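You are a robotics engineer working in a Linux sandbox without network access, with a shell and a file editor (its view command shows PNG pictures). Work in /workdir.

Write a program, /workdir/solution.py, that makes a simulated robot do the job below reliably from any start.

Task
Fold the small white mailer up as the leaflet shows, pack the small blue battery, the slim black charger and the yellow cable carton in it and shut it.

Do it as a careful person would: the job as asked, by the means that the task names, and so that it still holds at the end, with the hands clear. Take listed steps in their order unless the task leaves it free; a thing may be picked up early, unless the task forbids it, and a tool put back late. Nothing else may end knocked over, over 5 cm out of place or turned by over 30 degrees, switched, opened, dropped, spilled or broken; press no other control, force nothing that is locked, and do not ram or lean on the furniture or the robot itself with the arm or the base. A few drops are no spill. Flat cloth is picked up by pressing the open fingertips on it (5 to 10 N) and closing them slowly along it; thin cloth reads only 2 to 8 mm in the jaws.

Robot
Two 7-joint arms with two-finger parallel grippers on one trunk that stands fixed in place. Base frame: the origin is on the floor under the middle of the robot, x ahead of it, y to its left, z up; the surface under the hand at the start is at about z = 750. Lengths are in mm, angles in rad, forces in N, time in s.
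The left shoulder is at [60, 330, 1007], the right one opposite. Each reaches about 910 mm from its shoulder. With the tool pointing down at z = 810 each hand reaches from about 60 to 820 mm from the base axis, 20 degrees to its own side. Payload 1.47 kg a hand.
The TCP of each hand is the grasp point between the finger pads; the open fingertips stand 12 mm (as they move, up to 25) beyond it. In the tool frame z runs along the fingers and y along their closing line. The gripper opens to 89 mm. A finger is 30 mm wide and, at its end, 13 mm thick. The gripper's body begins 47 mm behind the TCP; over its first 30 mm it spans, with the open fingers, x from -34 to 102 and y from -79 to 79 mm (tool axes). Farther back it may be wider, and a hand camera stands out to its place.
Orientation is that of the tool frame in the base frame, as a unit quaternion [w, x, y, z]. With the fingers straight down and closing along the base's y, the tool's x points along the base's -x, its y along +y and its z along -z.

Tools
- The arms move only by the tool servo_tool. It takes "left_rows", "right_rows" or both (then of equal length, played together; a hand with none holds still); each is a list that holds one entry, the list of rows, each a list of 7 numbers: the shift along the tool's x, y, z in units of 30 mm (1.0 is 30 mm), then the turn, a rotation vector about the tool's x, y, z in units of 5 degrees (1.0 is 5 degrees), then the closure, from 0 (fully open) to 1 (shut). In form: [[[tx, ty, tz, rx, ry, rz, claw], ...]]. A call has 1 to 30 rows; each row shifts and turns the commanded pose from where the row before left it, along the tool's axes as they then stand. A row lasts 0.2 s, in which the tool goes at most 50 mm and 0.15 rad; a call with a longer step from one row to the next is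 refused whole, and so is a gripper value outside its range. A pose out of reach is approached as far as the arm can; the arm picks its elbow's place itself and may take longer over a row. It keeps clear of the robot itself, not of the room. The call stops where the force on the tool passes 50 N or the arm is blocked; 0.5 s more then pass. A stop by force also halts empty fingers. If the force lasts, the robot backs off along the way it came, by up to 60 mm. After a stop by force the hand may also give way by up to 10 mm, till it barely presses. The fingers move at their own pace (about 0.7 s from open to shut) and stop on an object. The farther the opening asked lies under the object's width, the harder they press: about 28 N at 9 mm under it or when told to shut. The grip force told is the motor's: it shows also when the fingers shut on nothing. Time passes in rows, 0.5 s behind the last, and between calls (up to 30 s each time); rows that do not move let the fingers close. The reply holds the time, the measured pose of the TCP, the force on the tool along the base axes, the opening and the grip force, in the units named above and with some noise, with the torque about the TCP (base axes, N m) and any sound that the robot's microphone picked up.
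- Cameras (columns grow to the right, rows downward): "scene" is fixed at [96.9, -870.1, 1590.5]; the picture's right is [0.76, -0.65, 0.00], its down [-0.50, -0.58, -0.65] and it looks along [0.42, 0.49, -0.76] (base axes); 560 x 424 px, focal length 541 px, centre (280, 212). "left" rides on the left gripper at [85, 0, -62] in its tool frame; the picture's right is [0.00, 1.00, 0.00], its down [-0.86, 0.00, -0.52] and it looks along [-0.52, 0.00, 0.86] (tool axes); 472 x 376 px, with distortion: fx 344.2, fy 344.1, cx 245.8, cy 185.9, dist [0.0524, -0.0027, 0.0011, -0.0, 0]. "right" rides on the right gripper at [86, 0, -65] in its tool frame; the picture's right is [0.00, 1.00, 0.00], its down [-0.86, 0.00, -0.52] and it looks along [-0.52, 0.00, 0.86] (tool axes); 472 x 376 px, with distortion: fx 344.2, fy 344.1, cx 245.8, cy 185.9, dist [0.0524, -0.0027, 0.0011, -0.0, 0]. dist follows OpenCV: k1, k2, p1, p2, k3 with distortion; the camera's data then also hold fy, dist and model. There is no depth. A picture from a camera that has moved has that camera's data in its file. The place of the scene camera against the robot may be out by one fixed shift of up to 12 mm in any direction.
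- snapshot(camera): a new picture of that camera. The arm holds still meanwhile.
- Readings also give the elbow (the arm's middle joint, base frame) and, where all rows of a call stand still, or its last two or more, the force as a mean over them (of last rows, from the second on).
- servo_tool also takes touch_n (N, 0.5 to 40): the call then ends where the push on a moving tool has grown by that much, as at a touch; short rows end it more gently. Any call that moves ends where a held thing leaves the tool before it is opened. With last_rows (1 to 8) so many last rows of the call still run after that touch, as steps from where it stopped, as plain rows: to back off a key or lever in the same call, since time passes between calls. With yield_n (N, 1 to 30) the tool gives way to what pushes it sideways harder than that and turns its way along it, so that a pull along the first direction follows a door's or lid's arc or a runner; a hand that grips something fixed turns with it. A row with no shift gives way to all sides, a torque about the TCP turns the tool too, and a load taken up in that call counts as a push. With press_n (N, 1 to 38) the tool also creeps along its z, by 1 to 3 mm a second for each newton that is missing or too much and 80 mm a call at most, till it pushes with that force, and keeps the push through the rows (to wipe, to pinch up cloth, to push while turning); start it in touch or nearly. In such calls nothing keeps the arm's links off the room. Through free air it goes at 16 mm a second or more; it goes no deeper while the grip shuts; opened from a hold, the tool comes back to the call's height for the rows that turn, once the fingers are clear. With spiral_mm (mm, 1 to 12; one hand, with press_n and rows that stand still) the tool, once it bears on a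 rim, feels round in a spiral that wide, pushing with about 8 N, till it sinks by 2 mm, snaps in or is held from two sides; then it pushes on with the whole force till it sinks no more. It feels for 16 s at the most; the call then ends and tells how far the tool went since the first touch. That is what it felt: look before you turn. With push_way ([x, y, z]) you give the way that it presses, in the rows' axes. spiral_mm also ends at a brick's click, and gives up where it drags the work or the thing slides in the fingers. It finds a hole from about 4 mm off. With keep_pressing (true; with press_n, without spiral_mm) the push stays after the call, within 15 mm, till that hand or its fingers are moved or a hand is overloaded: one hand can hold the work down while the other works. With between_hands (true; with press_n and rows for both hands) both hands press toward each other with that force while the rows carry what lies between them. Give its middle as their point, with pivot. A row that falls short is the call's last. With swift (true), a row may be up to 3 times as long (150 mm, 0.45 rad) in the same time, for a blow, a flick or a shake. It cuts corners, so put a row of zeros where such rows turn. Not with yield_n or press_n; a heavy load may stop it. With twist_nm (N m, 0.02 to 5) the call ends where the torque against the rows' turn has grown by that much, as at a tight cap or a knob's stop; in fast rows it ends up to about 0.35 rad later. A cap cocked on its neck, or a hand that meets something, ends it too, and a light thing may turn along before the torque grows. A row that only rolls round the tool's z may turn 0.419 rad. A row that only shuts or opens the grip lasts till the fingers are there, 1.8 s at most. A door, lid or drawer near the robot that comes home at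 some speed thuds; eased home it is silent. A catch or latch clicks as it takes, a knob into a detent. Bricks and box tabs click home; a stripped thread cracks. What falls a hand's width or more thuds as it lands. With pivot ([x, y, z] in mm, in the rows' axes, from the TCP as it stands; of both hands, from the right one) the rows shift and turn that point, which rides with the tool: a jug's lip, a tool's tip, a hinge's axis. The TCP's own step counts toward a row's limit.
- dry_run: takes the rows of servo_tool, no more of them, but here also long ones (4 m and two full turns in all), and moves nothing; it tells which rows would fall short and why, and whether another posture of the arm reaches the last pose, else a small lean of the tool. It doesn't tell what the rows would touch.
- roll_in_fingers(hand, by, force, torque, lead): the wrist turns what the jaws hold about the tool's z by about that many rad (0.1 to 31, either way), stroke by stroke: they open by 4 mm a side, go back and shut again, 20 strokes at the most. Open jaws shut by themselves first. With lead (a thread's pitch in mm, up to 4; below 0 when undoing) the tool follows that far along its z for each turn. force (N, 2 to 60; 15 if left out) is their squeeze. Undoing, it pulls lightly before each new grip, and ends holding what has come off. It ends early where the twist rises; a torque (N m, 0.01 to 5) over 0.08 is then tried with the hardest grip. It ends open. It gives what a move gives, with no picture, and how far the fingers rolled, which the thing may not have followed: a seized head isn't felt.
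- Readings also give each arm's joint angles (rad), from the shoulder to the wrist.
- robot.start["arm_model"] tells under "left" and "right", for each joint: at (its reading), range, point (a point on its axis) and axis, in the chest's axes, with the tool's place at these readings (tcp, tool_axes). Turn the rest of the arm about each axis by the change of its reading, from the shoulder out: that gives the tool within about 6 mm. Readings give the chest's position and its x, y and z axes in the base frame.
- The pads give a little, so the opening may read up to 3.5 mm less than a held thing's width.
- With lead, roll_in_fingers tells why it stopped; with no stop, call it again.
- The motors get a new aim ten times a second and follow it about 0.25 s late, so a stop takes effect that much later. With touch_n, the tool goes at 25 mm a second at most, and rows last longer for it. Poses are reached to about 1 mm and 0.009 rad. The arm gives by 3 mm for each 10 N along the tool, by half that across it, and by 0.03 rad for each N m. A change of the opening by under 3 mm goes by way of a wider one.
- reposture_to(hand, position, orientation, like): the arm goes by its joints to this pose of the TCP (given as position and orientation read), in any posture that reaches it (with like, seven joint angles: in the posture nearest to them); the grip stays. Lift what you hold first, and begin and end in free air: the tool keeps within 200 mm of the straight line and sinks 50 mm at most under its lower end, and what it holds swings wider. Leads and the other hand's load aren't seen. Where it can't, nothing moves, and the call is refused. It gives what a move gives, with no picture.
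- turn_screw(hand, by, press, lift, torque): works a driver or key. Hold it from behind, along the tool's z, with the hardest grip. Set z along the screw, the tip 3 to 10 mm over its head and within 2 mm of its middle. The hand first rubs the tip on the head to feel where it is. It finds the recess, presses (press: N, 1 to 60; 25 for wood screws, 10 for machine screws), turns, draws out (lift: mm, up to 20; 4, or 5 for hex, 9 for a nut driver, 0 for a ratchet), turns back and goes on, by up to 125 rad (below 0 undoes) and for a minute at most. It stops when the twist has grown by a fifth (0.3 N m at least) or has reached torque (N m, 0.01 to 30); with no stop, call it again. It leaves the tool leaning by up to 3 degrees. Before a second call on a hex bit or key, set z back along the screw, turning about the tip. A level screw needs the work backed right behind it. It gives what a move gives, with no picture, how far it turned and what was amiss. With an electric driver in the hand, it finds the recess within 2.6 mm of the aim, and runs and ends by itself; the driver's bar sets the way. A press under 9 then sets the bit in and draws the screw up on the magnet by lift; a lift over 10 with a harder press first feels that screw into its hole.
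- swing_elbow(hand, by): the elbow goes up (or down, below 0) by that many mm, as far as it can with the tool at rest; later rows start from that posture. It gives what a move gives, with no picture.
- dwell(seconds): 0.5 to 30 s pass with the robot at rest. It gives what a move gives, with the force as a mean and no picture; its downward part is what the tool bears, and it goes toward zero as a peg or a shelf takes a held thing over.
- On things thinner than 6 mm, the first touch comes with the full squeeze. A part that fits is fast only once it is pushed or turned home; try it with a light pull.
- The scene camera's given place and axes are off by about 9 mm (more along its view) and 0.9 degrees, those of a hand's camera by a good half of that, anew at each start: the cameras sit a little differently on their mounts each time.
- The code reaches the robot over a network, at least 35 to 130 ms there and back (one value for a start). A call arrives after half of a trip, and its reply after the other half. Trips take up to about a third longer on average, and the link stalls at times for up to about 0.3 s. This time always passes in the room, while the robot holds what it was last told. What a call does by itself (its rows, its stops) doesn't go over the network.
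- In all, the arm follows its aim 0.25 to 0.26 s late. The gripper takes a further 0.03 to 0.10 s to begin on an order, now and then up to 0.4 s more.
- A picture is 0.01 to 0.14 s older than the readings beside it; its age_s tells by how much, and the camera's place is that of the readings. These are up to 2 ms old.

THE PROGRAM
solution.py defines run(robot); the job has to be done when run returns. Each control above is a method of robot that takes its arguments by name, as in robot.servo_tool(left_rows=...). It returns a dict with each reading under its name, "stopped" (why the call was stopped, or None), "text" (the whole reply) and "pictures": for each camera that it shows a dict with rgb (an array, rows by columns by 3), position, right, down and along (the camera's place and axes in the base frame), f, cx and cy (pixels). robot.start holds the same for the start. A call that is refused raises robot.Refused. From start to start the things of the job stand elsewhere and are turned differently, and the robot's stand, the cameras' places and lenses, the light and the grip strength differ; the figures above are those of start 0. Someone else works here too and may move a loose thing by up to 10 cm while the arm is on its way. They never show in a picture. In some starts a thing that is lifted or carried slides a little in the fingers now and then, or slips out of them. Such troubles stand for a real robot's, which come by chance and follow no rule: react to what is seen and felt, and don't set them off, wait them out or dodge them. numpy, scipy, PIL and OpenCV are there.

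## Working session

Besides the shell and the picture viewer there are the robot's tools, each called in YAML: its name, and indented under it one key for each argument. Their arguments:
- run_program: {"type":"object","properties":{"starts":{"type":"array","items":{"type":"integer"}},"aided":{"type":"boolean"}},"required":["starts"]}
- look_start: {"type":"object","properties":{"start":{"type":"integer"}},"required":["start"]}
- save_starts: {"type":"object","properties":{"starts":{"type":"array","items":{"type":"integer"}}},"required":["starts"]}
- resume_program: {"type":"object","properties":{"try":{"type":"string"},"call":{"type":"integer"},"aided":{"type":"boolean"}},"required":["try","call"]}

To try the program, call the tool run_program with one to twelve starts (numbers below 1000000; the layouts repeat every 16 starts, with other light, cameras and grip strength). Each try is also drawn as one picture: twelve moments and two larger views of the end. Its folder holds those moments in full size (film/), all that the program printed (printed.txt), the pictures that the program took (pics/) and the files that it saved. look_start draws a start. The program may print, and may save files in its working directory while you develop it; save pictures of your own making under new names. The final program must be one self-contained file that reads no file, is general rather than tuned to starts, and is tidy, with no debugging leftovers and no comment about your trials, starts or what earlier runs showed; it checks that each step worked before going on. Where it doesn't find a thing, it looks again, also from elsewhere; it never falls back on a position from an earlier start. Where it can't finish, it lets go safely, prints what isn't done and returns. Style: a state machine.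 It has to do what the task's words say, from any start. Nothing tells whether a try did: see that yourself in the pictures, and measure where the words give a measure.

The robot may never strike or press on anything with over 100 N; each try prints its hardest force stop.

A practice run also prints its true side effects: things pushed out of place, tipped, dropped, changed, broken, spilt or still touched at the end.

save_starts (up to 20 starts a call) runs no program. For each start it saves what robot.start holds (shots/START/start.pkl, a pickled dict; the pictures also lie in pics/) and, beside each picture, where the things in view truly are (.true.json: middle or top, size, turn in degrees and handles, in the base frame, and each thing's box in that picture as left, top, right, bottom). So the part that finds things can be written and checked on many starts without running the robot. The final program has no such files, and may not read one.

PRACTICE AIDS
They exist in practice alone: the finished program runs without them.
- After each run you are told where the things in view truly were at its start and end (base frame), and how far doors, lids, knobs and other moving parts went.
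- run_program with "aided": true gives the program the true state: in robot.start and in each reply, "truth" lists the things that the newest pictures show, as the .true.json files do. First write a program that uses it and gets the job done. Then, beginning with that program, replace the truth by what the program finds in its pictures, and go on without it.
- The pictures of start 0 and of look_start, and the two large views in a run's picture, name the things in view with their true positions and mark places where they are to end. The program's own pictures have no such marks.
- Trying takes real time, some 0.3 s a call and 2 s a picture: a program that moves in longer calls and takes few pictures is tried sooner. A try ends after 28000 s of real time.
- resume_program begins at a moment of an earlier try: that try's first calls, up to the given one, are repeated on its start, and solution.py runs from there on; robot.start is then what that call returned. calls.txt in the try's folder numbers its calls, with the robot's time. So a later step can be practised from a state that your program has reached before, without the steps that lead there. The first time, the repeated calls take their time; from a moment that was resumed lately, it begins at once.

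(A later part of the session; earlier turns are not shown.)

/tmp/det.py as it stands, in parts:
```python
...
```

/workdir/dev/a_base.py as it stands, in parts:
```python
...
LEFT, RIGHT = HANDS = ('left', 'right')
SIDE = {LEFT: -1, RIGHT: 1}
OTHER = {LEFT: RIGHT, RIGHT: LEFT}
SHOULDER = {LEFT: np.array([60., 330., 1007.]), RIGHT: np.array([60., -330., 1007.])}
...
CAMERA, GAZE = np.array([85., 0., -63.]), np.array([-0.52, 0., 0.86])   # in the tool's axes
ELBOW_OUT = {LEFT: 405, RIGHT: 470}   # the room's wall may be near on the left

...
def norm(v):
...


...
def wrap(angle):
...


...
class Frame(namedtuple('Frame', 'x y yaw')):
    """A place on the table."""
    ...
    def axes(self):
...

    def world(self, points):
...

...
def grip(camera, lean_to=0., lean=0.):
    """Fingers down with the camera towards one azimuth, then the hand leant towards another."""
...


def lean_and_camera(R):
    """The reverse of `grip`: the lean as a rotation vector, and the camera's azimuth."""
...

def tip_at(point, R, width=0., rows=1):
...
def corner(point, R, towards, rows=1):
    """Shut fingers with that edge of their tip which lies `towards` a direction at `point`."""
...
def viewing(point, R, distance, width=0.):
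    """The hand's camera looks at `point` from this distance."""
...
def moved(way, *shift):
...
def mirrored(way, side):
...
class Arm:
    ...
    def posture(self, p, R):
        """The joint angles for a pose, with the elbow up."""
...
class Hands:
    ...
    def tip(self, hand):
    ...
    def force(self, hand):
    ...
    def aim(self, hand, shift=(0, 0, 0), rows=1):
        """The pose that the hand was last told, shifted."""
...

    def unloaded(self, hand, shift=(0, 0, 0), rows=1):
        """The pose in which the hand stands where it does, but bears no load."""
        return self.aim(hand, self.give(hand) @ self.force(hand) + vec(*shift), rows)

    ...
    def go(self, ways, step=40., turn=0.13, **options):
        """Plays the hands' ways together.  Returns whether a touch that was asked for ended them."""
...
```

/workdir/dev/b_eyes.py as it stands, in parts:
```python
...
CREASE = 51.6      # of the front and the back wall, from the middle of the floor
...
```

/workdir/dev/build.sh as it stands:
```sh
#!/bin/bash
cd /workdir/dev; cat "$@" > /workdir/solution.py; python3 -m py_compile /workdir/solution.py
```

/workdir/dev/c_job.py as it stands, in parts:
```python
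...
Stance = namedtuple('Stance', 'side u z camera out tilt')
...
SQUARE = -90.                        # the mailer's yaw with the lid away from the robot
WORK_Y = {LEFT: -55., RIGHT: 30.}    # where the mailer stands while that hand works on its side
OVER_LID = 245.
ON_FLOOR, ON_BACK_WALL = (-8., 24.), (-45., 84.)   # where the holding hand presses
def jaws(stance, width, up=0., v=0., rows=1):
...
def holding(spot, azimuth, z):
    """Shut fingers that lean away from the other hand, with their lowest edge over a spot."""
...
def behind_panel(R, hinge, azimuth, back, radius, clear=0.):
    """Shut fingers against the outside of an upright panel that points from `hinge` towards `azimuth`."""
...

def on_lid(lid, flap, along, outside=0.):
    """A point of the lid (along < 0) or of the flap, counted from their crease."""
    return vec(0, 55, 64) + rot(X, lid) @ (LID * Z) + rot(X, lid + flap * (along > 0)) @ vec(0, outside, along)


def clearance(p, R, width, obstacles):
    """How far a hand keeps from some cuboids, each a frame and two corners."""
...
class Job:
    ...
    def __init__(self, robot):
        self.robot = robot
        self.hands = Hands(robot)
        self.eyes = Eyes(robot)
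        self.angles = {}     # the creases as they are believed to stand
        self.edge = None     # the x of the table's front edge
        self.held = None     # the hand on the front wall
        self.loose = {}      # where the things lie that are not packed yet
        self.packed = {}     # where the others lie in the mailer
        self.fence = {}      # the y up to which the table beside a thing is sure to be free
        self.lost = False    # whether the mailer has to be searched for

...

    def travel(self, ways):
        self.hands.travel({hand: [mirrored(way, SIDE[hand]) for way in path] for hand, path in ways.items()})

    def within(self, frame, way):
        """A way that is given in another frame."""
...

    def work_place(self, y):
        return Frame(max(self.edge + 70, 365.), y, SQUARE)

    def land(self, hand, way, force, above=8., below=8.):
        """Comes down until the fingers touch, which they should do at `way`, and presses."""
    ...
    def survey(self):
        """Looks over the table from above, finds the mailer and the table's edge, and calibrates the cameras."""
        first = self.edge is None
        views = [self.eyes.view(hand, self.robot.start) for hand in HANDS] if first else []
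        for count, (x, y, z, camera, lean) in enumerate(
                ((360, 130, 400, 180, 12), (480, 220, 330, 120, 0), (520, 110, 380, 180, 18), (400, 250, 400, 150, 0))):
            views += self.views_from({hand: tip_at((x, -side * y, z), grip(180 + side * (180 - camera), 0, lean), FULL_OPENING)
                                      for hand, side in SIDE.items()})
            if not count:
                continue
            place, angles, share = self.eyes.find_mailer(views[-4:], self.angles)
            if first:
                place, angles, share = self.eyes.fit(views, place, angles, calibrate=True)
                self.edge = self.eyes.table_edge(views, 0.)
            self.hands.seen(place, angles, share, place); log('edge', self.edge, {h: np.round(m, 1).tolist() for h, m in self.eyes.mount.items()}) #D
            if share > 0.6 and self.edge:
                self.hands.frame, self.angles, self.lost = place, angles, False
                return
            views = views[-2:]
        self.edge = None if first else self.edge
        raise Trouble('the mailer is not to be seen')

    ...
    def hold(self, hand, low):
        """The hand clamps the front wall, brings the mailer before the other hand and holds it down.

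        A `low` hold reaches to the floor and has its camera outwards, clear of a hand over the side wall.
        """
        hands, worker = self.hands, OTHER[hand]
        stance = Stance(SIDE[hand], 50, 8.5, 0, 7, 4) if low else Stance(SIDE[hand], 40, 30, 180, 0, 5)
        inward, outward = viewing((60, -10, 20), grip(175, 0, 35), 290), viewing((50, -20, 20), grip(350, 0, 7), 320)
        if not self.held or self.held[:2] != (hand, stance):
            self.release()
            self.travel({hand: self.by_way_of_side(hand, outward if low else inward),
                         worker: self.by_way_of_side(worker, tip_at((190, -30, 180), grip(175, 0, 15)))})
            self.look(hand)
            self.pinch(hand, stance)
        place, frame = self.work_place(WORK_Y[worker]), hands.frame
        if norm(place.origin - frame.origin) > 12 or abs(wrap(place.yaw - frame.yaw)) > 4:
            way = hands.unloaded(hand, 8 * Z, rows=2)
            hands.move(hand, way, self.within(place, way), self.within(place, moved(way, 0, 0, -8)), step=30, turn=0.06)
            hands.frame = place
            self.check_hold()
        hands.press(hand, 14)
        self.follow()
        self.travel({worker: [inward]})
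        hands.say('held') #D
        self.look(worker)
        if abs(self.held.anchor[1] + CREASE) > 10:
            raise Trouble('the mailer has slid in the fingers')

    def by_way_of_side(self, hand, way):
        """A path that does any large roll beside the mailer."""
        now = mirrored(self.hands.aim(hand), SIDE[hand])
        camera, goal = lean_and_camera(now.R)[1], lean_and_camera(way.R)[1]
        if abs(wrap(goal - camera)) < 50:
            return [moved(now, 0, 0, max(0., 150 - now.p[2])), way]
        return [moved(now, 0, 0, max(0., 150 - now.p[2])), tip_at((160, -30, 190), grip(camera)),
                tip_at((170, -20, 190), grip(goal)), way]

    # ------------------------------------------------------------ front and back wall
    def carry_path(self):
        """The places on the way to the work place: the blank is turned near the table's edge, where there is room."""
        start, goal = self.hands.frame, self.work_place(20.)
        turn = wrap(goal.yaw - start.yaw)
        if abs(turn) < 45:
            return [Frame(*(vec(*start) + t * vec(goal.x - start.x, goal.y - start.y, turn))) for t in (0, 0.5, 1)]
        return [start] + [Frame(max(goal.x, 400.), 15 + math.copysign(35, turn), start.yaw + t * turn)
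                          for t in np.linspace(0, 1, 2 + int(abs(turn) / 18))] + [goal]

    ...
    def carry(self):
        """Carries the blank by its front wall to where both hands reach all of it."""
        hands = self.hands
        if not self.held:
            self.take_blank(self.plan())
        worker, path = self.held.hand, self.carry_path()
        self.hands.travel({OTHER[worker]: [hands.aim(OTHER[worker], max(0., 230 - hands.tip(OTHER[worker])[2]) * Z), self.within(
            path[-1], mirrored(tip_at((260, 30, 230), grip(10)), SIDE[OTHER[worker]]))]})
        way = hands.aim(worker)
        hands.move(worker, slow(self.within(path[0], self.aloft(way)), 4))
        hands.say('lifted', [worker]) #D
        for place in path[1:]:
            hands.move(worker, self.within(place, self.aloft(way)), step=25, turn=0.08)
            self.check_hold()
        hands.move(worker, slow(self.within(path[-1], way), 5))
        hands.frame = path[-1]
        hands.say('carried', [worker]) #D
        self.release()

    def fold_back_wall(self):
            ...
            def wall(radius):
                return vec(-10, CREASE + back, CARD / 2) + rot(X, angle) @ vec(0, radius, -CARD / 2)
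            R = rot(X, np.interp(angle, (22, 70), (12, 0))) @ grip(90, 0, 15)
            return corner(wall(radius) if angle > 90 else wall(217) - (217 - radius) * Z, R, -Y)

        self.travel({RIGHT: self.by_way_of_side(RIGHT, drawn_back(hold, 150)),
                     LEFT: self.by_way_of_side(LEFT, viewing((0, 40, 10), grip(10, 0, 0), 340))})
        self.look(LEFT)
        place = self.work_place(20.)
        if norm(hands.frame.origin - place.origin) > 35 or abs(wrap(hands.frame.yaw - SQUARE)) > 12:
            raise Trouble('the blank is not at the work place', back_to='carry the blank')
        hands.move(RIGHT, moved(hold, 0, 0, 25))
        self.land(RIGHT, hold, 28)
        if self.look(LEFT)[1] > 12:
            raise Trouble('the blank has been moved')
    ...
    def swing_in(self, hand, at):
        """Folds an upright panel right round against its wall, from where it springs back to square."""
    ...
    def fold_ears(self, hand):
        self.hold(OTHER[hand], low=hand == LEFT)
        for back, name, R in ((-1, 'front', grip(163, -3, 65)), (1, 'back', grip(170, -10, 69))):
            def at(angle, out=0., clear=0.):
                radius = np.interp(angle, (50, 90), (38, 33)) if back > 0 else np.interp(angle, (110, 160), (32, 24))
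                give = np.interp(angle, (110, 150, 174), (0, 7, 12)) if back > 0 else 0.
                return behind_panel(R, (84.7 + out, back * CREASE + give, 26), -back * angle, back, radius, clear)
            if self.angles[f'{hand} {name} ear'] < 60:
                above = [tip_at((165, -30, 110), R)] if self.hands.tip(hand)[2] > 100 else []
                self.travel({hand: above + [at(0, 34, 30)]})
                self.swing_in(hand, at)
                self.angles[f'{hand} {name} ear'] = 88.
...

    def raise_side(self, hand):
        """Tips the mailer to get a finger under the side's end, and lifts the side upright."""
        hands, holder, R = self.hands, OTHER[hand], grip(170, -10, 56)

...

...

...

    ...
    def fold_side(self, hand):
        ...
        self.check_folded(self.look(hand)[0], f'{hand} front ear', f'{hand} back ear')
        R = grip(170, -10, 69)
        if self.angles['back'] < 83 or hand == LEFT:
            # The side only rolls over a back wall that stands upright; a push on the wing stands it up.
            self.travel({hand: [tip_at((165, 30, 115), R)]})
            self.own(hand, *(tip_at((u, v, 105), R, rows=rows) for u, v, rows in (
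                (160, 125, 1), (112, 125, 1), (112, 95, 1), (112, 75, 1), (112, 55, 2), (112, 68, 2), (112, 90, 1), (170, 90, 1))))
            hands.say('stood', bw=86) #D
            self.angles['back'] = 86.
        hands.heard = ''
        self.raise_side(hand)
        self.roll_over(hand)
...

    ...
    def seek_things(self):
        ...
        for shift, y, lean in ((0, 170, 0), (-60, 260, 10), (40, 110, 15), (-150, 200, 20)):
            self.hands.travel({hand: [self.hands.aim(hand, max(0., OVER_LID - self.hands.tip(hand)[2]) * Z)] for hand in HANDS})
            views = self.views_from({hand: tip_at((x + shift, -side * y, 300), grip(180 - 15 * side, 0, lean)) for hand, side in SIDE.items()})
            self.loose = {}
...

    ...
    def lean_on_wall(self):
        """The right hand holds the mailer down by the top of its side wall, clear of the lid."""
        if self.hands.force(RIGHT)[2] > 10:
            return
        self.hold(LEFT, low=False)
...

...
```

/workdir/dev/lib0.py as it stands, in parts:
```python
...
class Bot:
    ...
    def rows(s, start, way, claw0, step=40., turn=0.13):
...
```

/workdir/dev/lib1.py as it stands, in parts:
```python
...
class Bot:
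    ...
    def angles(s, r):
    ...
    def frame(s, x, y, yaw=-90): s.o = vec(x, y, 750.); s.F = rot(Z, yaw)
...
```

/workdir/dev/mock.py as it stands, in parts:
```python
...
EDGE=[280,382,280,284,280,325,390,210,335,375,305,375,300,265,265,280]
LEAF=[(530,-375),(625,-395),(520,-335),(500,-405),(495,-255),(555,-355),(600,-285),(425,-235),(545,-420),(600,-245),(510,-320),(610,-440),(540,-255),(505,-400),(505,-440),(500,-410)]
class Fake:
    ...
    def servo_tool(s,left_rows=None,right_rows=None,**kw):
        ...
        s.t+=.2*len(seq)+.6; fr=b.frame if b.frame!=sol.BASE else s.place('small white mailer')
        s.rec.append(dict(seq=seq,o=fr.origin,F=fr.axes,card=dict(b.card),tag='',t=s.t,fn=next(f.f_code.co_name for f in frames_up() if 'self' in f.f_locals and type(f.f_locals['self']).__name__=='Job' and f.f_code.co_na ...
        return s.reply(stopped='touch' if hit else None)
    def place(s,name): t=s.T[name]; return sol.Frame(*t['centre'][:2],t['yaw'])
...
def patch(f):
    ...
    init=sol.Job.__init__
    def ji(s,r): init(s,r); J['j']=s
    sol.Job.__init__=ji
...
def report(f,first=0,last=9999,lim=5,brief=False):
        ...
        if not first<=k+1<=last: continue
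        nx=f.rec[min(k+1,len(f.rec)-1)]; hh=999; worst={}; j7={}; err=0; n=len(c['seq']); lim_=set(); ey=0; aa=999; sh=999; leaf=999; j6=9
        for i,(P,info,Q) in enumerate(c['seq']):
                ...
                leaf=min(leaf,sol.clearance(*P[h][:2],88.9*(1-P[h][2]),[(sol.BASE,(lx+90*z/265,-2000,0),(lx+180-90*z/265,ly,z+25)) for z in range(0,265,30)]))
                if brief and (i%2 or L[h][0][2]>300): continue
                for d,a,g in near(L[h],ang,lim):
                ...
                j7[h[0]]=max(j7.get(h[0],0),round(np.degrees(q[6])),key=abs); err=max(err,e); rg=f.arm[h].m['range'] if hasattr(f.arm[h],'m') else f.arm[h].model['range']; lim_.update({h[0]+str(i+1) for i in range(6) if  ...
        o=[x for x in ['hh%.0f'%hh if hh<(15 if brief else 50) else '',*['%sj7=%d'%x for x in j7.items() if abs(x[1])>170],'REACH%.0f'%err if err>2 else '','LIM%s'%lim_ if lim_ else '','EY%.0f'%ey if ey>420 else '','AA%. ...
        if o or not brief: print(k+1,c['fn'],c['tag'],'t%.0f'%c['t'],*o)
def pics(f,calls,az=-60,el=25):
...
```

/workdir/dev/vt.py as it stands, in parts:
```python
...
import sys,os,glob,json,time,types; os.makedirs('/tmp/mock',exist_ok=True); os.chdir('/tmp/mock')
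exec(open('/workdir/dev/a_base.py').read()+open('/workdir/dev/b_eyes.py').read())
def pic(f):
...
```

```bash
cd /workdir && cat > /tmp/it.py <<'E'
import sys; sys.path.insert(0,'/workdir/dev')
from mock import *
for n in range(16):
    f=Fake(n); print(n,'edge',EDGE[n],'X',max(EDGE[n]+70,365),'leaf',LEAF[n],*[(k.split()[-1][:4],round(t['centre'][0]),round(t['centre'][1]),round(t['yaw'])) for k,t in sorted(f.T.items()) if 'yaw' in t and 'centre' in t])
print(f.T.keys())
E
python3 /tmp/it.py; grep -n "ears\|def \|Frame\|place" runs/055_start8/solution.py | sed -n 1,5p; sed -n 1,200p dev/s1.py
```

```text
0 edge 280 X 365 leaf (530, -375) ('char', 604, -228, -109) ('batt', 664, 162, 31) ('mail', 433, -15, -122) ('cart', 686, -320, 59)
1 edge 382 X 452 leaf (625, -395) ('char', 636, -304, 56) ('batt', 719, 205, -171) ('mail', 592, -20, 159) ('cart', 799, -206, -159)
2 edge 280 X 365 leaf (520, -335) ('char', 581, -183, 5) ('batt', 581, 199, 66) ('mail', 385, 43, -105) ('cart', 589, -277, 8)
3 edge 284 X 365 leaf (500, -405) ('char', 677, -167, -6) ('batt', 569, 198, -42) ('mail', 473, -58, -69) ('cart', 684, -325, -42)
4 edge 280 X 365 leaf (495, -255) ('char', 627, -95, -134) ('batt', 636, 347, -174) ('mail', 515, 186, 159) ('cart', 627, -180, -80)
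5 edge 325 X 395 leaf (555, -355) ('char', 631, -311, -91) ('batt', 587, 328, -5) ('mail', 436, 34, -84) ('cart', 707, -158, -111)
6 edge 390 X 460 leaf (600, -285) ('char', 795, -64, -29) ('batt', 681, 348, 177) ('mail', 571, 96, -50) ('cart', 789, -208, -32)
7 edge 210 X 365 leaf (425, -235) ('char', 621, -92, 51) ('batt', 525, 342, 60) ('mail', 342, 128, -119) ('cart', 520, -169, -167)
8 edge 335 X 405 leaf (545, -420) ('char', 575, -246, 107) ('batt', 651, 280, -34) ('mail', 484, 35, -89) ('cart', 587, -321, -111)
9 edge 375 X 445 leaf (600, -245) ('leaf', 689, -444, -88) ('char', 742, -61, -30) ('batt', 635, 436, 129) ('mail', 613, 115, 3) ('cart', 733, -169, 28)
10 edge 305 X 375 leaf (510, -320) ('char', 704, -88, -147) ('batt', 665, 170, -147) ('mail', 409, 86, -121) ('cart', 539, -253, 126)
11 edge 375 X 445 leaf (610, -440) ('char', 728, -272, -133) ('batt', 708, 208, 17) ('mail', 580, -80, -83) ('cart', 795, -387, -79)
12 edge 300 X 370 leaf (540, -255) ('char', 610, -81, 92) ('batt', 669, 242, 46) ('mail', 432, 64, -77) ('cart', 590, -194, -111)
13 edge 265 X 365 leaf (505, -400) ('char', 645, -216, -44) ('batt', 528, 152, 45) ('mail', 457, -38, 162) ('cart', 636, -339, -56)
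14 edge 265 X 365 leaf (505, -440) ('char', 561, -391, 63) ('batt', 563, 220, 41) ('mail', 480, -29, -63) ('cart', 655, -299, 7)
15 edge 280 X 365 leaf (500, -410) ('char', 591, -328, 149) ('batt', 532, 260, 156) ('mail', 478, 22, -81) ('cart', 651, -177, -46)
dict_keys(['small white mailer', 'small blue battery', 'small white mailer inside', 'slim black charger', 'yellow cable carton', 'small white mailer right inner wall', 'small white mailer right wall top', 'small white mailer left outer wall', 'small white mailer left wall top', 'small white mailer left front ear', 'small white mailer left inner wall', 'small white mailer right outer wall', 'small white mailer left back ear', 'small white mailer right front ear', 'small white mailer front wall', 'small white mailer right back ear'])
13:def log(*a): print(*a, file=_log, flush=True)
14:def vec(*a): return np.array(a, float)
15:def unit(v): return np.asarray(v, float) / np.linalg.norm(v)
16:def sind(a): return math.sin(math.radians(a))
17:def cosd(a): return math.cos(math.radians(a))

CARD = 2.8
CREASE = 51.6        # front and back creases, from the middle of the floor
WALL = 62.7
TIP = (15., 8.3)     # half sizes of the shut fingertips

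def corner(point, R, towards, rows=1):
    """Shut fingers with the edge of their tip that lies `towards` a direction at `point`."""
    return tip_at(point, R, off=(math.copysign(TIP[0], R[:, 0] @ towards), 0, 0), rows=rows)

class Job:
    def __init__(s, robot):
        s.b = Bot(robot); s.b.true_frame(); s.b.floor = 0
    def own(s, h, w): return mirrored(w, SIDE[h])
    def bear(s, h, F):
        d = 0.9 * s.b.give(h) @ (s.b.force(h) - F) * (not s.b.mock)
        return s.b.shifted(h, d, rows=max(2, math.ceil(np.linalg.norm(d) / 3.5)))
    def settle(s, h, F, n=2):
        for i in range(n): s.b.go({h: [s.bear(h, F * (0.75 if i == 0 and n > 1 else 1))]})
    def press(s, h, point, R, force, first=False):
        b = s.b; at = lambda z: corner(vec(*point, z), R, -Z)
        b.go({h: [at(14 if first else 6)]})
        if b.by(h, (0, 0, -24 if first else -9), step=2, touch_n=2.5) and not b.mock: raise RuntimeError('no touch')
        b.say('touch', [h])
        s.settle(h, vec(0, 0, force))
    def lever(s, h, holder, edge, inward, radius, push, end, hold_force=0):
        """Pushes on a flat panel's edge and lifts it by friction about its crease."""
        b = s.b; R = b.aim(h).R
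        b.go({h: [corner(edge - 4 * inward + 5 * Z, R, inward), corner(edge - 4 * inward - 0.6 * Z, R, inward, 2)]})
        for i in range(7):
            ways = {h: [b.shifted(h, inward * (3.5 if push > 10 else 2.5) + Z * (0.7 if b.force(h)[2] > 2.5 else 0.3 - b.tip(h)[2] if b.tip(h)[2] > 0.5 else 0), rows=2)]}
            if hold_force: ways[holder] = [s.bear(holder, hold_force * Z + inward * (3 - 0.4 * b.force(h) @ inward))]
            b.go(ways); b.say('push')
            if -b.force(h) @ inward > 0.7 * push or (b.mock and i == 0): break
        else: return 0.
        start = b.tip(h); angle = 0.; reach = radius - push / 1.6
        arc = lambda a: reach * (sind(a) * Z - cosd(a) * inward)
        for i in range(14):
            out = sind(angle) * Z - cosd(angle) * inward
            step = min(4 + 3.5 * i, 12, end + 2 - angle)
            b.go({h: [b.shifted(h, arc(angle + step) - arc(angle) - out * np.clip((push - b.force(h) @ out) / 2, -3, 4) * (not b.mock), rows=3)]})
            d = b.tip(h) - start; now = heading((radius - d @ inward, d[2])); b.say(f'up {now:.0f}')
            if b.force(h) @ out < 0.25 * push and not b.mock: return angle
            angle = now
            if angle > end - 2: break
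        return angle
    def front_wall(s, worker, lean_to):
        b = s.b; holder = OTHER[worker]; side = SIDE[worker]; m = lambda w: s.own(worker, w)
        RH = grip(lean_to, lean_to, 25); P = grip(90)
        b.fast({holder: [corner(vec(-8 * side, 24, 150) + 90 * flat(lean_to), RH, -Z), corner((-8 * side, 24, 25), RH, -Z)],
                worker: [m(corner((60, -150, 150), P, Y))]})
        b.go({worker: [m(corner((22, -120, 25), P, Y))]})
        s.press(holder, (-8 * side, 24), RH, 32, True); b.say('held')
        got = s.lever(worker, holder, vec(22 * side, -CREASE - WALL, 0), Y, WALL, 14, 50, 32)
        b.card['fw'] = 21
        P = grip(90, 270, 18)
        def at(a, r):
            wall = lambda a, r: vec(50, -CREASE - r * cosd(a) - 1.4 * sind(a), 1.4 + r * sind(a) - 1.4 * cosd(a))
            point = wall(a, r) if a > 72 else wall(a, WALL) + P[:, 2] * min(WALL - r, wall(a, WALL)[2] - 12)
            return m(corner(point, P, Y))
        first = at(21, 48)
        b.go({worker: [b.shifted(worker, (0, -25, 12), rows=2), first._replace(p=first.p + vec(0, -16, 25)), first._replace(p=first.p + vec(0, -16, 0))]}); b.say('behind')
        path = [at(a, np.interp(a, (72, 130), (46, 55))) for a in np.linspace(21, 130, 14)]
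        b.go({worker: path}); b.card['fw'] = 130; b.say('130')
        for dz in (-12, -6, -5, -5):
            b.by(worker, (0, 1, dz), rows=3); b.card['fw'] = 146; b.say('down')
            if b.force(worker)[2] > 19: break
        b.go({worker: [path[-1]._replace(rows=2), path[-4], path[-7], path[-9], path[-9]._replace(p=path[-9].p + vec(0, -10, 50))]}); b.card['fw'] = 78; b.say('rest')
        b.fast({holder: [b.shifted(holder, (0, 0, 30), rows=2), corner((-45 * side, 84, 25), RH, -Z)], worker: [b.shifted(worker, (0, 0, 20), rows=3), s.jaws(worker, 42, 95, -8)]})
        s.clamp(worker, 0)
        s.press(holder, (-45 * side, 84), RH, 25); b.say('back held')
        w = b.aim(worker); arc = lambda a: w._replace(p=w.p + 2 * CREASE * vec(0, 1 - cosd(a), sind(a)))
        b.go({worker: [arc(a) for a in np.linspace(5, 54, 9)] + [arc(54)]}); b.say('reverse')
        b.go({worker: [arc(a) for a in (45, 36, 28, 20)]}); b.say('eased')
        b.go({holder: [b.shifted(holder, (0, 0, 20), rows=3), b.shifted(holder, vec(0, 0, 90) + 20 * flat(lean_to))], worker: [arc(20)._replace(rows=3), arc(0)._replace(rows=2)]}); b.card['bw'] = 22; b.say('let go')
    def jaws(s, h, width, up=0., v=0., out=0., tilt=0., z=30.):
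        """Fingers astride the front wall, leaning outwards by `out` and forwards by `tilt`."""
        T = rot(X, tilt); R = T @ grip(180, 0, out)
        return s.own(h, tip_at(vec(0, -CREASE, 0) + T @ vec(40, v, z) + up * Z, R, claw_for(width)))
    def clamp(s, h, force=14, **stance):
        b = s.b; s.stance = stance; at = lambda *a: s.jaws(h, *a, **stance)
        b.go({h: [at(38, 60, -4), at(38, 0, -4)] + [at(w, 0, v) for w, v in ((26, -4), (16, -3), (8, -1), (0, 0), (0, 0), (0, 0))]})
        b.card['fw'] = 90 - stance.get('tilt', 0); b.say('pinched'); s.anchor = b.tip(h) * (1, 1, 0)
        if force:
            b.by(h, -force * b.give(h) @ Z, rows=4); s.follow(h); b.say('clamped')
    def unclamp(s, h):
        b = s.b; at = lambda *a: s.jaws(h, *a, **s.stance); s.follow(h); up = b.tip(h)[2] - s.stance.get('z', 30) + 1
        b.go({h: [at(0, up)._replace(rows=2)] + [at(w, up, v) for w, v in ((10, -1), (22, -3), (38, -4), (38, -4))] + [at(38, 70, -4)]}); b.say('released')
    def park(s, h, claw=1.): return s.own(h, tip_at((230, -20, 170), grip(20), claw))
    def carry(s, worker, place):
        b = s.b; holder = OTHER[worker]; w = b.aim(worker); F0 = b.F
        b.o, b.F = vec(*place, b.o[2]), rot(Z, -90); turn = b.F.T @ F0; up = 75 * Z
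        b.fast({holder: [b.shifted(holder, (0, 0, 60)), s.park(holder)]})
        b.go({worker: [b.shifted(worker, up, rows=4)]}); b.say('lifted')
        b.go({worker: [w._replace(p=turn @ w.p + up, R=turn @ w.R), w._replace(p=w.p + up, rows=2)]}, step=30)
        b.go({worker: [w._replace(rows=5)]}); b.say('carried')
    def shift(s, h, place, force=15):
        b = s.b; s.follow(h); w = b.aim(h); up = b.give(h) @ b.force(h) + 8 * Z
        b.go({h: [b.shifted(h, up, rows=2)]})
        b.o = vec(*place, b.o[2])
        b.go({h: [w._replace(p=w.p + up), w._replace(p=w.p + up - 8 * Z, rows=2)]}, step=30); b.say('shifted')
        s.settle(h, force * Z); s.follow(h); b.say('clamped')
    def follow(s, h):
        """Moves the box's frame along with the fingers that hold it."""
        b = s.b; d = b.tip(h) - s.anchor; b.o = b.o + b.F @ vec(d[0], d[1], 0)
    def back_wall(s, worker):
        b = s.b; holder = OTHER[worker]; m = lambda w: s.own(worker, w)
        RH = s.own(holder, Way(Z, grip(0, 0, 25), 1, 1)).R; spot = (170 * SIDE[holder], 0)
        b.fast({holder: [corner((*spot, 25), RH, -Z)]})
        s.press(holder, spot, RH, 28)
        s.unclamp(worker)
        P = grip(90, 0, 15)
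        def at(a, r, back=0.):
            wall = lambda r: vec(-10, CREASE + r * cosd(a) + 1.4 * sind(a) + back, 1.4 + r * sind(a) - 1.4 * cosd(a))
            return m(corner(wall(r) if a > 90 else wall(217) - (217 - r) * Z, P, -Y))
        first = at(22, 190, 22)
        b.fast({worker: [first._replace(p=vec(90 * SIDE[worker], 0, 170)), first._replace(p=first.p + 90 * Z)]})
        b.go({worker: [first]}); b.say('behind')
        up = [at(a, 190) for a in np.linspace(22, 118, 17)]
        down = [at(a, r) for a, r in ((124, 175), (128, 150), (131, 125), (132, 100), (132, 78), (132, 55))]
        b.go({worker: up}); b.card['bw'] = 118; b.say('118')
        b.go({worker: down}); b.card['bw'] = 132; b.say('132')
        for a in (143, 150, 156, 161, 165, 169, 173, 177):
            b.go({worker: [at(a, 56)._replace(rows=3)]}); b.card['bw'] = 150
            c = b.tip(worker); now = 180 - heading((CREASE - c[1] + TIP[0], c[2] - 5)); b.say(f'down {now:.0f}')
            if b.force(worker)[2] > 27 or now > 157: break
        b.go({worker: [down[-1]._replace(rows=2)] + down[-2::-1] + [up[-1]]}); b.card['bw'] = 118
        b.go({worker: [at(a, 190) for a in (108, 98, 88, 78, 70)] + [at(70, 240)]}); b.card['bw'] = 77; b.say('rest')
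        b.fast({worker: [m(tip_at((90, 20, 260), grip(45), 1.)), s.jaws(worker, 42, 130, -8, 7)]})
        s.clamp(worker, 15, 7)
        b.fast({holder: [b.shifted(holder, (0, 0, 25), rows=2), b.shifted(holder, (15 * SIDE[holder], 0, 60))]})
    def ears(s, h, stand):
        b = s.b; m = lambda w: s.own(h, w); n = 'lr'[h == 'right']
        for back, z, az, roll, lean in ((-1, 26, -3, -14, 65), (1, 26, -10, 0, 69)):
            R = grip(180 + az + roll, az, lean)
            def at(a, out=0., clear=0.):
                along = flat(-back * a); normal = flat(back * (90 - a)); r = np.interp(a, (50, 90), (38, 33)) if back > 0 else np.interp(a, (110, 160), (32, 24))
                half = TIP[0] * abs(R[:, 0] @ normal) + TIP[1] * abs(R[:, 1] @ normal)
                return m(tip_at(vec(84.7 + out, back * CREASE + max(0, back) * np.interp(a, (110, 150, 174), (0, 7, 12)), z) + r * along + (1.4 + half + clear) * normal, R))
            b.fast({h: [m(tip_at((160, -70, 120), R))] * (back < 0) + [at(0, 34, 30)]})
            b.go({h: [at(0, 0, 28)]}); b.say('behind')
            name = n + 'fb'[back > 0] + 'e'
            for a0, a1 in ((0, 48), (60, 96), (108, 152), (158, 174)):
                b.go({h: [at(a) for a in np.linspace(a0, a1, 5)]}); b.card[name] = a1; b.say(f'ear {a1}')
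            b.go({h: [at(a) for a in (155, 135, 115, 95, 85)] + [at(85, 48)]}); b.card[name] = 88; b.say('rest')
        if stand:
            at = lambda u, v: m(tip_at((u, v, 105), R))
            b.go({h: [at(165, 40), at(160, 125), at(112, 125), at(112, 95), at(112, 75), at(112, 55)._replace(rows=2)]}); b.card['bw'] = 92; b.say('stood')
            b.go({h: [at(112, 68)._replace(rows=2), at(112, 90), at(170, 90)]}); b.card['bw'] = 87; b.say('rest')
    def turned(s, h, point, R, rows=3):
        """The hand's pose without its load, turned about a point."""
        b = s.b; w = b.aim(h); p = w.p + b.give(h) @ b.force(h)
        return w._replace(p=point + R @ (p - point), R=R @ w.R, rows=rows)
    def raise_side(s, h, tilt):
        b = s.b; m = lambda w: s.own(h, w); n = 'lr'[h == 'right']; holder = OTHER[h]
        R = grip(170, -10, 56)
        def at(u, z): return m(corner((u, -18, z), R, Z))
        def on(a, r): return at(*(vec(88.2, 1.4, 0) + r * flat(a) + 1.4 * flat(a - 90))[:2])
        down = s.turned(holder, Z, np.eye(3), 4); up = s.turned(holder, vec(88 * SIDE[holder], 0, -2), rot(Y, 10 * tilt * SIDE[holder]), 4)
        b.go({h: [at(190, 70), at(245, 55), at(245, 30)], holder: [down, up._replace(p=up.p + (1 if tilt else 42) * Z)]}); b.say('aloft')
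        b.go({h: [at(198, 30)]}); b.say('under')
        b.go({h: [on(a, 112) for a in (17, 20, 23, 26, 29)], holder: [down._replace(rows=5)]}); b.card[n + 'ow'] = 29; b.say('lifted')
        s.settle(holder, 14 * Z, 1); s.follow(holder); b.say('held')
        for part in ((36, 44, 52), (60, 69, 77, 86, 94)):
            b.go({h: [on(a, np.interp(a, (30, 80), (112, 106))) for a in part]}); b.card[n + 'ow'] = part[-1] - 6; b.say('raised')
        b.expect(n + 'ow', 80, 100)
    def roll_over(s, h):
        b = s.b; m = lambda w: s.own(h, w); n = 'lr'[h == 'right']
        def jaws(u, z, lean, width, rows=1, camera=None):
            """The fingers with the edge of the inner pad at u, z."""
            R = grip(camera or np.interp(lean, (8, 24), (270, 252)), 0, lean)
            return m(tip_at(vec(u, -12, z) - R[:, 1] * width / 2 * np.sign(-R[0, 1]), R, claw_for(width), rows=rows))
        b.go({h: [jaws(97, 99, 30, 0, 1, 175), jaws(99, 99, 12, 0, 1, 200), jaws(97, 99, 12, 0, 1, 255)]}); b.say('turned')
        b.go({h: [jaws(84, 99, 16, 0), jaws(72, 96, 21, 0), jaws(62, 89, 24, 0)] + [jaws(57, 83, 24, w) for w in (0, 12, 25, 38, 48, 48)]}); b.card[n + 'wt'] = 60; b.say('opened')
        for part, total in ((((51, 75, 23), (48, 66.5, 19)), 180), (((45, 56, 13), (43, 45, 8)), 210)):
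            b.go({h: [jaws(*a, 48, 2) for a in part]}); b.card.update({n + 'wt': min(90, total - 90), n + 'iw': max(0, total - 180)}); b.say('over')
        b.go({h: [jaws(90.5 - w, z, lean, w, 2) for w, z, lean in ((45, 33, 4), (43, 21, 0), (41, 9, 0))]}); b.card[n + 'iw'] = 60; b.say('over')
        b.go({h: [jaws(min(90.5 - w, 84.8 - w / 2), z, 0, w) for w, z in ((34, 8), (27, 8), (20, 8), (13, 9), (6, 10), (0, 11), (0, 12), (0, 12))]}); b.card[n + 'iw'] = 90; b.say('squeezed')
    def seat(s, h):
        b = s.b; R = b.aim(h).R; at = lambda z: tip_at((84.8 * SIDE[h], -8, z), R)
        b.go({h: [at(90)._replace(rows=2), at(70)._replace(rows=2)]}); b.say('over')
        for i in range(6):
            b.by(h, (0, 0, -4), rows=2); b.say('press')
            if b.force(h)[2] > 11 or b.mock: break
        b.by(h, (0, 0, 50), rows=3); b.say('up')
    def let_go(s, h, width=34, side=0):
        b = s.b; w = b.aim(h); tip = b.tip(h); at = lambda width, up: tip_at(tip + side * max(0, width - 26) / 2 - up * w.R[:, 2], w.R, claw_for(width))
        b.go({h: [at(14, 1), at(26, 1), at(width, 1), at(width, 1)]}); b.say('opened')
        b.go({h: [at(width, 30), at(width, 66)]}); b.say('clear')
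    def pick(s, h, name, height):
        b = s.b; t = b.truth[name]; width = t['size'][0]; at = b.F.T @ (vec(*t['centre'][:2], 750) - b.o)
        usual = 270 - 45 * SIDE[h]; camera = usual + wrap(2 * (t['yaw'] + 90 - heading(b.F[:, 0]) - usual)) / 2
        R = grip(camera, camera, 10); way = lambda z, w, claw=None: tip_at(at + z * Z, R, claw_for(w))._replace(claw=claw or claw_for(w))
        s.lane = [tip_at((u * SIDE[h], v, 110), grip(270 - 20 * SIDE[h], 270, 10))._replace(claw=None) for u, v in ((150, -30), (215, -10), (215, 110))]
        b.go({h: s.lane + [way(110, width + 26), way(40, width + 26)]}, step=48, turn=0.14)
        b.go({h: [way(height, width + 26)._replace(rows=2), way(height, width, 1.)._replace(rows=3), way(height, width, 1.)]}); b.say('gripped')
        b.go({h: [way(110, width, 1.)]}); b.say('lifted')
        return width
    def put(s, h, width, u, z, push=0.):
        b = s.b; R = grip(270, 270, 10); way = lambda z, w, claw=None, u=u: tip_at((u, 3, z), R, claw_for(w))._replace(claw=claw or claw_for(w))
```

```bash
cd /workdir
python3 - <<'E'
s=open('dev/c_job.py').read()
def rep(a,b,n=1):
    global s
    assert s.count(a)==n,(a,s.count(a)); s=s.replace(a,b)
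rep("""WORK_Y = {LEFT: -55., RIGHT: 30.}    # where the mailer stands while that hand works on its side
""","")
rep("""        self.held = None     # the hand""","""        self.home = None     # the place near that edge where the mailer is worked on
        self.held = None     # the hand""")
rep("""    def work_place(self, y):
        return Frame(max(self.edge + 70, 365.), y, SQUARE)

""","")
rep("""                self.hands.frame, self.angles, self.lost = place, angles, False
""","""                self.hands.frame, self.angles, self.lost = place, angles, False
                self.home = self.home or Frame(max(self.edge + 70, 350.), np.clip(place.y - 20, -45, 90), SQUARE)
""")
rep("place, frame = self.work_place(WORK_Y[worker]), hands.frame\n        if norm(place.origin - frame.origin) > 12 or abs(wrap(place.yaw - frame.yaw)) > 4:",
    "place, frame = self.home, hands.frame\n        if norm(place.origin - frame.origin) > 15 or abs(wrap(place.yaw - frame.yaw)) > 6:")
rep("start, goal = self.hands.frame, self.work_place(20.)","start, goal = self.hands.frame, self.home")
rep("Frame(max(goal.x, 400.), 15 + math.copysign(35, turn), start.yaw + t * turn)","Frame(max(goal.x, 400.), goal.y + math.copysign(20, turn), start.yaw + t * turn)")
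rep("""        place = self.work_place(20.)
        if norm(hands.frame.origin - place.origin) > 35""","""        if norm(hands.frame.origin - self.home.origin) > 35""")
rep("""        self.hands.travel({OTHER[worker]: [hands.aim(OTHER[worker], max(0., 230 - hands.tip(OTHER[worker])[2]) * Z), self.within(
            path[-1], mirrored(tip_at((260, 30, 230), grip(10)), SIDE[OTHER[worker]]))]})
""","""        aside = mirrored(tip_at((260, 30, 230), grip(10)), SIDE[OTHER[worker]])
        hands.travel({OTHER[worker]: [hands.risen(OTHER[worker], 200), self.within(self.home, aside)]})
""")
rep("""        now = mirrored(self.hands.aim(hand), SIDE[hand])
        camera, goal = lean_and_camera(now.R)[1], lean_and_camera(way.R)[1]
        if abs(wrap(goal - camera)) < 50:
            return [moved(now, 0, 0, max(0., 150 - now.p[2])), way]
        return [moved(now, 0, 0, max(0., 150 - now.p[2])), tip_at((160, -30, 190), grip(camera)),
                tip_at((170, -20, 190), grip(goal)), way]
""","""        up = mirrored(self.hands.risen(hand, 150), SIDE[hand])
        camera, goal = lean_and_camera(up.R)[1], lean_and_camera(way.R)[1]
        if abs(wrap(goal - camera)) < 50:
            return [up, way]
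        return [up, tip_at((160, -30, 190), grip(camera)), tip_at((170, -20, 190), grip(goal)), way]
""")
rep("""            self.hands.travel({hand: [self.hands.aim(hand, max(0., OVER_LID - self.hands.tip(hand)[2]) * Z)] for hand in HANDS})
""","""            self.hands.travel({hand: [self.hands.risen(hand, OVER_LID)] for hand in HANDS})
""")
rep("""        for back, name, R in ((-1, 'front', grip(163, -3, 65)), (1, 'back', grip(170, -10, 69))):
            def at(angle, out=0., clear=0.):
                radius = np.interp(angle, (50, 90), (38, 33)) if back > 0 else np.interp(angle, (110, 160), (32, 24))
                give = np.interp(angle, (110, 150, 174), (0, 7, 12)) if back > 0 else 0.
                return behind_panel(R, (84.7 + out, back * CREASE + give, 26), -back * angle, back, radius, clear)
            if self.angles[f'{hand} {name} ear'] < 60:
                above = [tip_at((165, -30, 110), R)] if self.hands.tip(hand)[2] > 100 else []
                self.travel({hand: above + [at(0, 34, 30)]})
""","""        for name, at in (('front', behind_front_ear), ('back', behind_back_ear)):
            if self.angles[f'{hand} {name} ear'] < 60:
                start = at(0, 34, 30)
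                above = [tip_at((165, -30, 110), start.R)] if self.hands.tip(hand)[2] > 100 else []
                self.travel({hand: above + [start]})
""")
rep("""def on_lid(lid,""","""def from_the_side(azimuth, lean=69., roll=0.):
    \"\"\"A nearly level hand with its camera up.\"\"\"
    return grip(180 + azimuth + roll, azimuth, lean)


def behind_front_ear(angle, out=0., clear=0.):
    R = from_the_side(np.interp(angle, (60, 140), (20, -3)), 65, np.interp(angle, (60, 140), (0, -14)))
    return behind_panel(R, (84.7 + out, -CREASE, 26), angle, -1, np.interp(angle, (110, 160), (32, 24)), clear)


def behind_back_ear(angle, out=0., clear=0.):
    R, give = from_the_side(np.interp(angle, (30, 90), (-22, -10))), np.interp(angle, (110, 150, 174), (0, 7, 12))
    hinge = 84.7 + out, CREASE + give, np.interp(angle, (30, 90), (30, 26))
    return behind_panel(R, hinge, -angle, 1, np.interp(angle, (50, 90), (38, 33)), clear)


def behind_wing(angle, out=0., clear=0.):
    R, v = from_the_side(np.interp(angle, (30, 90), (-22, -10))), np.interp(angle, (0, 70, 110, 150, 174), (56, 50, 54, 62, 68))
    return behind_panel(R, (77.3 + out, v, 100), -angle, 1, 36, clear)


def on_lid(lid,""")
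rep("""        R = grip(170, -10, 69)
        if self.angles['back'] < 83""","""        R = from_the_side(-22)
        if self.angles['back'] < 83""")
rep("""        R = grip(170, -10, 69)

        def at(angle, out=0., clear=0.):
            v = np.interp(angle, (0, 70, 110, 150, 174), (56, 50, 54, 62, 68))
            return behind_panel(R, (77.3 + out, v, 100), -angle, 1, 36, clear)

        self.hold(OTHER[hand], low=False)
        self.travel({hand: [tip_at((170, -10, 125), R), at(0, 50, 28)]})
        self.swing_in(hand, at)
""","""        R = from_the_side(-10)
        self.hold(OTHER[hand], low=False)
        self.travel({hand: [tip_at((170, -10, 125), R), behind_wing(0, 50, 28)]})
        self.swing_in(hand, behind_wing)
""")
rep("OTHER[hand], grip(170, -10, 56)","OTHER[hand], from_the_side(-10, 56)")
rep("        if self.hands.force(RIGHT)[2] > 10:\n","        if self.hands.mock and self.angles.get('flap'): return #D\n        if self.hands.force(RIGHT)[2] > 10:\n")
open('dev/c_job.py','w').write(s)
s=open('dev/a_base.py').read()
rep("""    def unloaded(self""","""    def risen(self, hand, height):
        return self.aim(hand, max(0., height - self.tip(hand)[2]) * Z)

    def unloaded(self""")
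rep("""    def travel(self, ways):
        self.go(ways, step=48., turn=0.14)
""","""    def in_reach(self, hand, way):
        \"\"\"The way, drawn in towards the shoulder as far as the arm needs.\"\"\"
        wrist = self.frame.world(way.p - 247 * way.R[:, 2]) - SHOULDER[hand]
        excess = max(0., 1 - math.sqrt(REACH ** 2 - wrist[2] ** 2) / norm(wrist[:2]))
        return way._replace(p=way.p - excess * (wrist * (1, 1, 0)) @ self.frame.axes)

    def travel(self, ways):
        \"\"\"Fast moves through free air.\"\"\"
        self.go({hand: [self.in_reach(hand, way) for way in path] for hand, path in ways.items()}, step=48., turn=0.14)
""")
rep("ELBOW_OUT =","REACH = 680.                          # of the wrist, with the elbow still well bent\nELBOW_OUT =")
open('dev/a_base.py','w').write(s)
s=open('dev/mock.py').read()
rep("leaf=999; j6=9","leaf=999; j6=9; item=999")
rep("""                if brief and (i%2""","""                gone=c['gone']; obs=[(f.place(t.name),(-t.width/2,-t.length/2,0),(t.width/2,t.length/2,t.height)) for t in (sol.BATTERY,sol.CHARGER,sol.CARTON) if t not in gone]
                if obs and c['fn'] not in ('pick','drag_clear','land'): item=min(item,sol.clearance(*P[h][:2],88.9*(1-P[h][2]),obs))
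                if brief and (i%2""")
rep("'j6=%.2f'%j6","'ITEM%.0f'%item if item<8 else '','j6=%.2f'%j6")
rep("s.rec.append(dict(seq=seq,","s.rec.append(dict(seq=seq,gone=set(s.job.packed),")
rep("init(s,r); J['j']=s","init(s,r); J['j']=f.job=s")
rep("""        if o or not brief: print""","""        o=[x for x in o if not (brief and (c['fn']=='swing_in' and x[2:5] in ('lfe','rfe','lbe','rbe','llw','rlw') or c['fn']=='roll_over' and ('tf/kn' in x or x=='hh15')))]
        if o or not brief: print""")
open('dev/mock.py','w').write(s)
E
dev/build.sh a_base.py b_eyes.py c_job.py; (python3 dev/mock.py 8 > /tmp/m8.txt &  python3 dev/mock.py 7 > /tmp/m7.txt; wait); cat /tmp/m8.txt /tmp/m7.txt | cut -c1-150
```

```text
The mailer is folded, packed and shut.
calls 234 t 480 swings 2
14 fold_front_wall over t30 hh12
15 fold_front_wall down t31 hh6
16 fold_front_wall down t32 hh3
17 fold_front_wall down t33 hh-0
18 fold_front_wall down t34 hh-3
49 fold_back_wall 132 t92 l:tf/body4
63 fold_ears  t121 rj7=-173
207 fold_wing  t425 REACH14
211 lean_on_wall  t430 REACH25
234 shut_lid end t480 REACH4
The mailer is folded, packed and shut.
calls 238 t 507 swings 8
4 approach_blank  t16 AA114 SH152
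5 approach_blank  t18 AA87 SH152
6 land  t18 AA88 SH152
7 land  t20 AA88 SH152
8 land  t21 AA90 SH152
9 land held t22 AA90 SH152
10 lever  t25 AA91 SH166
13 fold_front_wall behind t28 SH152
14 fold_front_wall over t32 hh12 SH166
15 fold_front_wall down t33 hh6
16 fold_front_wall down t34 hh3
17 fold_front_wall down t35 hh-0
18 fold_front_wall down t37 hh-3
19 fold_front_wall  t39 SH184
20 fold_front_wall rest t40 SH184
21 take_blank  t47 SH187
40 fold_back_wall  t80 rj7=-279 REACH3
41 fold_back_wall  t82 rj7=-287
42 land  t82 rj7=-290
43 land  t84 rj7=-293
44 land  t85 rj7=-293
45 land  t86 rj7=-293
49 fold_back_wall 132 t96 l:tf/body4
55 fold_back_wall rest t106 rj7=-291
56 hold  t112 rj7=-276
66 swing_in round t129 rj7=-175
67 swing_in ear t132 rj7=-173
69 swing_in behind t136 rj7=-171
70 swing_in round t140 rj7=-175
71 swing_in ear t142 rj7=-173
81 fold_ears  t164 lj7=-180
82 swing_in behind t164 lj7=-178
83 swing_in round t169 lj7=-176
84 swing_in ear t171 lj7=-171
87 swing_in round t178 lj7=-172
88 swing_in ear t180 lj7=-174
100 roll_over opened t204 lj7=-177
101 roll_over over t206 lj7=-178
135 seek_things  t277 lj7=-172
136 pack  t277 lj7=-172
154 pack  t322 lj7=-172
170 put  t357 REACH2
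171 look_inside  t359 REACH8
172 pack  t360 REACH2
182 put down t392 lj7=-172
183 put  t395 lj7=-172
185 hold  t401 lj7=-191
214 lean_on_wall  t452 rj7=-179
215 lean_on_wall  t453 rj7=-179
216 lean_on_wall leaning t454 rj7=-179
218 fold_flap  t459 EY425
219 fold_flap  t461 EY425
236 shut_lid free t503 rj7=-178 REACH6
237 shut_lid  t504 rj7=-309 REACH359 LIM{'r2', 'r6', 'r3', 'r1', 'r4'}
238 shut_lid end t507 REACH50 LIM{'r3', 'r1', 'r2', 'r6'}
```

```bash
cd /workdir && cat > /tmp/j7.py <<'E'
import sys; sys.path.insert(0,'/workdir/dev')
from mock import *
from sol_import import *
E
cat > /tmp/j7.py <<'E'
import sys; sys.path.insert(0,'/workdir/dev')
from mock import *
S=sol; f=Fake(8)
poses=dict(f0=S.behind_front_ear(0,34,30),f60=S.behind_front_ear(60),f110=S.behind_front_ear(110),f174=S.behind_front_ear(174),b0=S.behind_back_ear(0,34,30),b100=S.behind_back_ear(100),b174=S.behind_back_ear(174),w0=S.behind_wing(0,50,28),w174=S.behind_wing(174),
 rs=S.corner((245,-18,30),S.from_the_side(-10,56),S.Z),rs2=S.corner((85,-18,105),S.from_the_side(-10,56),S.Z),ro=S.tip_at((80,-12,80),S.grip(252,0,24)),ro2=S.tip_at((80,-12,10),S.grip(270)),lean=S.corner((85.5,0,66),S.grip(175,-5,82),-S.Z),
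 put=S.tip_at((0,3,20),S.grip(270,270,10)),hbw=S.holding((170,0),0,3),low=S.jaws(S.Stance(1,50,8.5,0,7,4),0),hi=S.jaws(S.Stance(1,40,30,180,0,5),0),inw=S.viewing((60,-10,20),S.grip(175,0,35),290),outw=S.viewing((50,-20,20),S.grip(350,0,7),320),ins=S.viewing((0,35,10),S.grip(270,90,20),360))
print('           ',*['%5s'%k for k in poses])
for X0 in (350,380,405,450):
  for Y0 in (-45,20,90):
    fr=S.Frame(X0,Y0,-90)
    for h in ('right',):
        o=[]
        for k,w in poses.items():
            w=S.mirrored(w,S.SIDE[h]); q=f.arm[h].posture(fr.world(w.p),fr.axes@w.R); o.append('%5.0f'%np.degrees(q[6]))
        print(X0,'%4d'%Y0,h[0],' ',*o)
for X0 in (350,380,405,450):
  for Y0 in (-45,20,90):
    fr=S.Frame(X0,Y0,-90)
    for h in ('left',):
        o=[]
        for k,w in poses.items():
            w=S.mirrored(w,S.SIDE[h]); q=f.arm[h].posture(fr.world(w.p),fr.axes@w.R); o.append('%5.0f'%np.degrees(q[6]))
        print(X0,'%4d'%Y0,h[0],' ',*o)
E
python3 /tmp/j7.py; grep -n "j7\|joint" runs/055_start8/log.txt | head -5; sed -n 1,3p runs/055_start8/calls.txt | cut -c1-300
```

```text
               f0   f60  f110  f174    b0  b100  b174    w0  w174    rs   rs2    ro   ro2  lean   put   hbw   low    hi   inw  outw   ins
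350  -45 r    -171  -165  -158  -155  -167  -171  -168  -155  -155  -165  -143  -168  -144  -173  -117    55   127   -36   -96   120  -146
350   20 r    -170  -164  -157  -153  -167  -170  -167  -155  -154  -165  -143  -159  -136  -172  -112    59   137   -29   -87   131  -141
350   90 r    -168  -162  -155  -151  -166  -167  -165  -155  -153  -163  -144  -152  -129  -170  -110    64   146   -24   -79   141  -135
380  -45 r    -168  -163  -156  -154  -164  -168  -166  -153  -153  -163  -143  -169  -146  -169  -121    54   122   -40   -98   118  -148
380   20 r    -168  -162  -155  -152  -165  -168  -165  -153  -153  -163  -143  -162  -139  -169  -116    59   132   -32   -90   128  -142
380   90 r    -166  -159  -153  -150  -165  -166  -163  -153  -152  -162  -144  -155  -132  -168  -113    66   141   -27   -82   137  -136
405  -45 r    -166  -161  -154  -152  -162  -166  -163  -152  -152  -161  -143  -171  -148  -167  -125    54   119   -43   -99   116  -149
405   20 r    -166  -159  -153  -150  -163  -166  -163  -152  -151  -161  -143  -164  -141  -167  -120    60   129   -35   -91   126  -143
405   90 r    -164  -157  -151  -149  -163  -164  -161  -152  -151  -160  -142  -156  -134  -166  -116    67   138   -30   -83   135  -137
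450  -45 r    -163  -157  -150  -148  -158  -162  -159  -149  -149  -157  -143  -174  -152  -163  -131    56   114   -47   -99   114  -151
450   20 r    -162  -156  -149  -147  -159  -162  -159  -149  -149  -157  -141  -166  -144  -163  -125    62   124   -41   -93   122  -145
450   90 r    -160  -153  -147  -145  -159  -161  -157  -150  -148  -157  -140  -158  -138  -163  -121    70   133   -35   -86   131  -138
350  -45 l    -169  -163  -156  -152  -167  -169  -166  -155  -154  -165  -144  -156  -133  -171  -111    61   140   -26   -84   135  -138
350   20 l    -171  -165  -158  -154  -167  -171  -168  -155  -154  -165  -142  -164  -140  -173  -115    56   131   -33   -92   124  -144
350   90 l    -171  -166  -159  -156  -166  -171  -168  -155  -155  -164  -144  -174  -150  -172  -122    51   120   -43  -102   110  -150
380  -45 l    -167  -161  -154  -151  -165  -167  -164  -153  -152  -163  -143  -160  -136  -169  -115    61   136   -30   -87   132  -140
380   20 l    -168  -162  -155  -153  -165  -168  -165  -153  -153  -163  -143  -166  -143  -170  -119    56   126   -37   -94   122  -146
380   90 l    -169  -164  -156  -154  -163  -168  -166  -153  -154  -162  -145  -176  -153  -169  -126    50   114   -46  -103   109  -152
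405  -45 l    -165  -159  -152  -150  -163  -165  -162  -152  -151  -161  -143  -162  -138  -167  -118    63   133   -33   -88   129  -141
405   20 l    -166  -160  -153  -151  -163  -166  -163  -152  -152  -161  -143  -168  -145  -167  -123    56   123   -40   -96   120  -147
405   90 l    -167  -162  -154  -152  -161  -166  -163  -151  -152  -160  -144  -176  -154  -167  -129    50   111   -49  -104   108  -153
450  -45 l    -161  -155  -148  -146  -159  -162  -158  -149  -148  -157  -141  -163  -142  -163  -124    65   128   -38   -90   126  -143
450   20 l    -163  -157  -149  -148  -159  -162  -159  -149  -149  -157  -142  -171  -149  -163  -128    59   118   -45   -96   117  -149
450   90 l    -164  -158  -150  -148  -157  -162  -159  -148  -149  -157  -144  -178  -157  -163  -135    53   106   -53  -104   107  -155
1 3.4 s servo_tool
2 4.8 s servo_tool
3 5.5 s servo_tool
```

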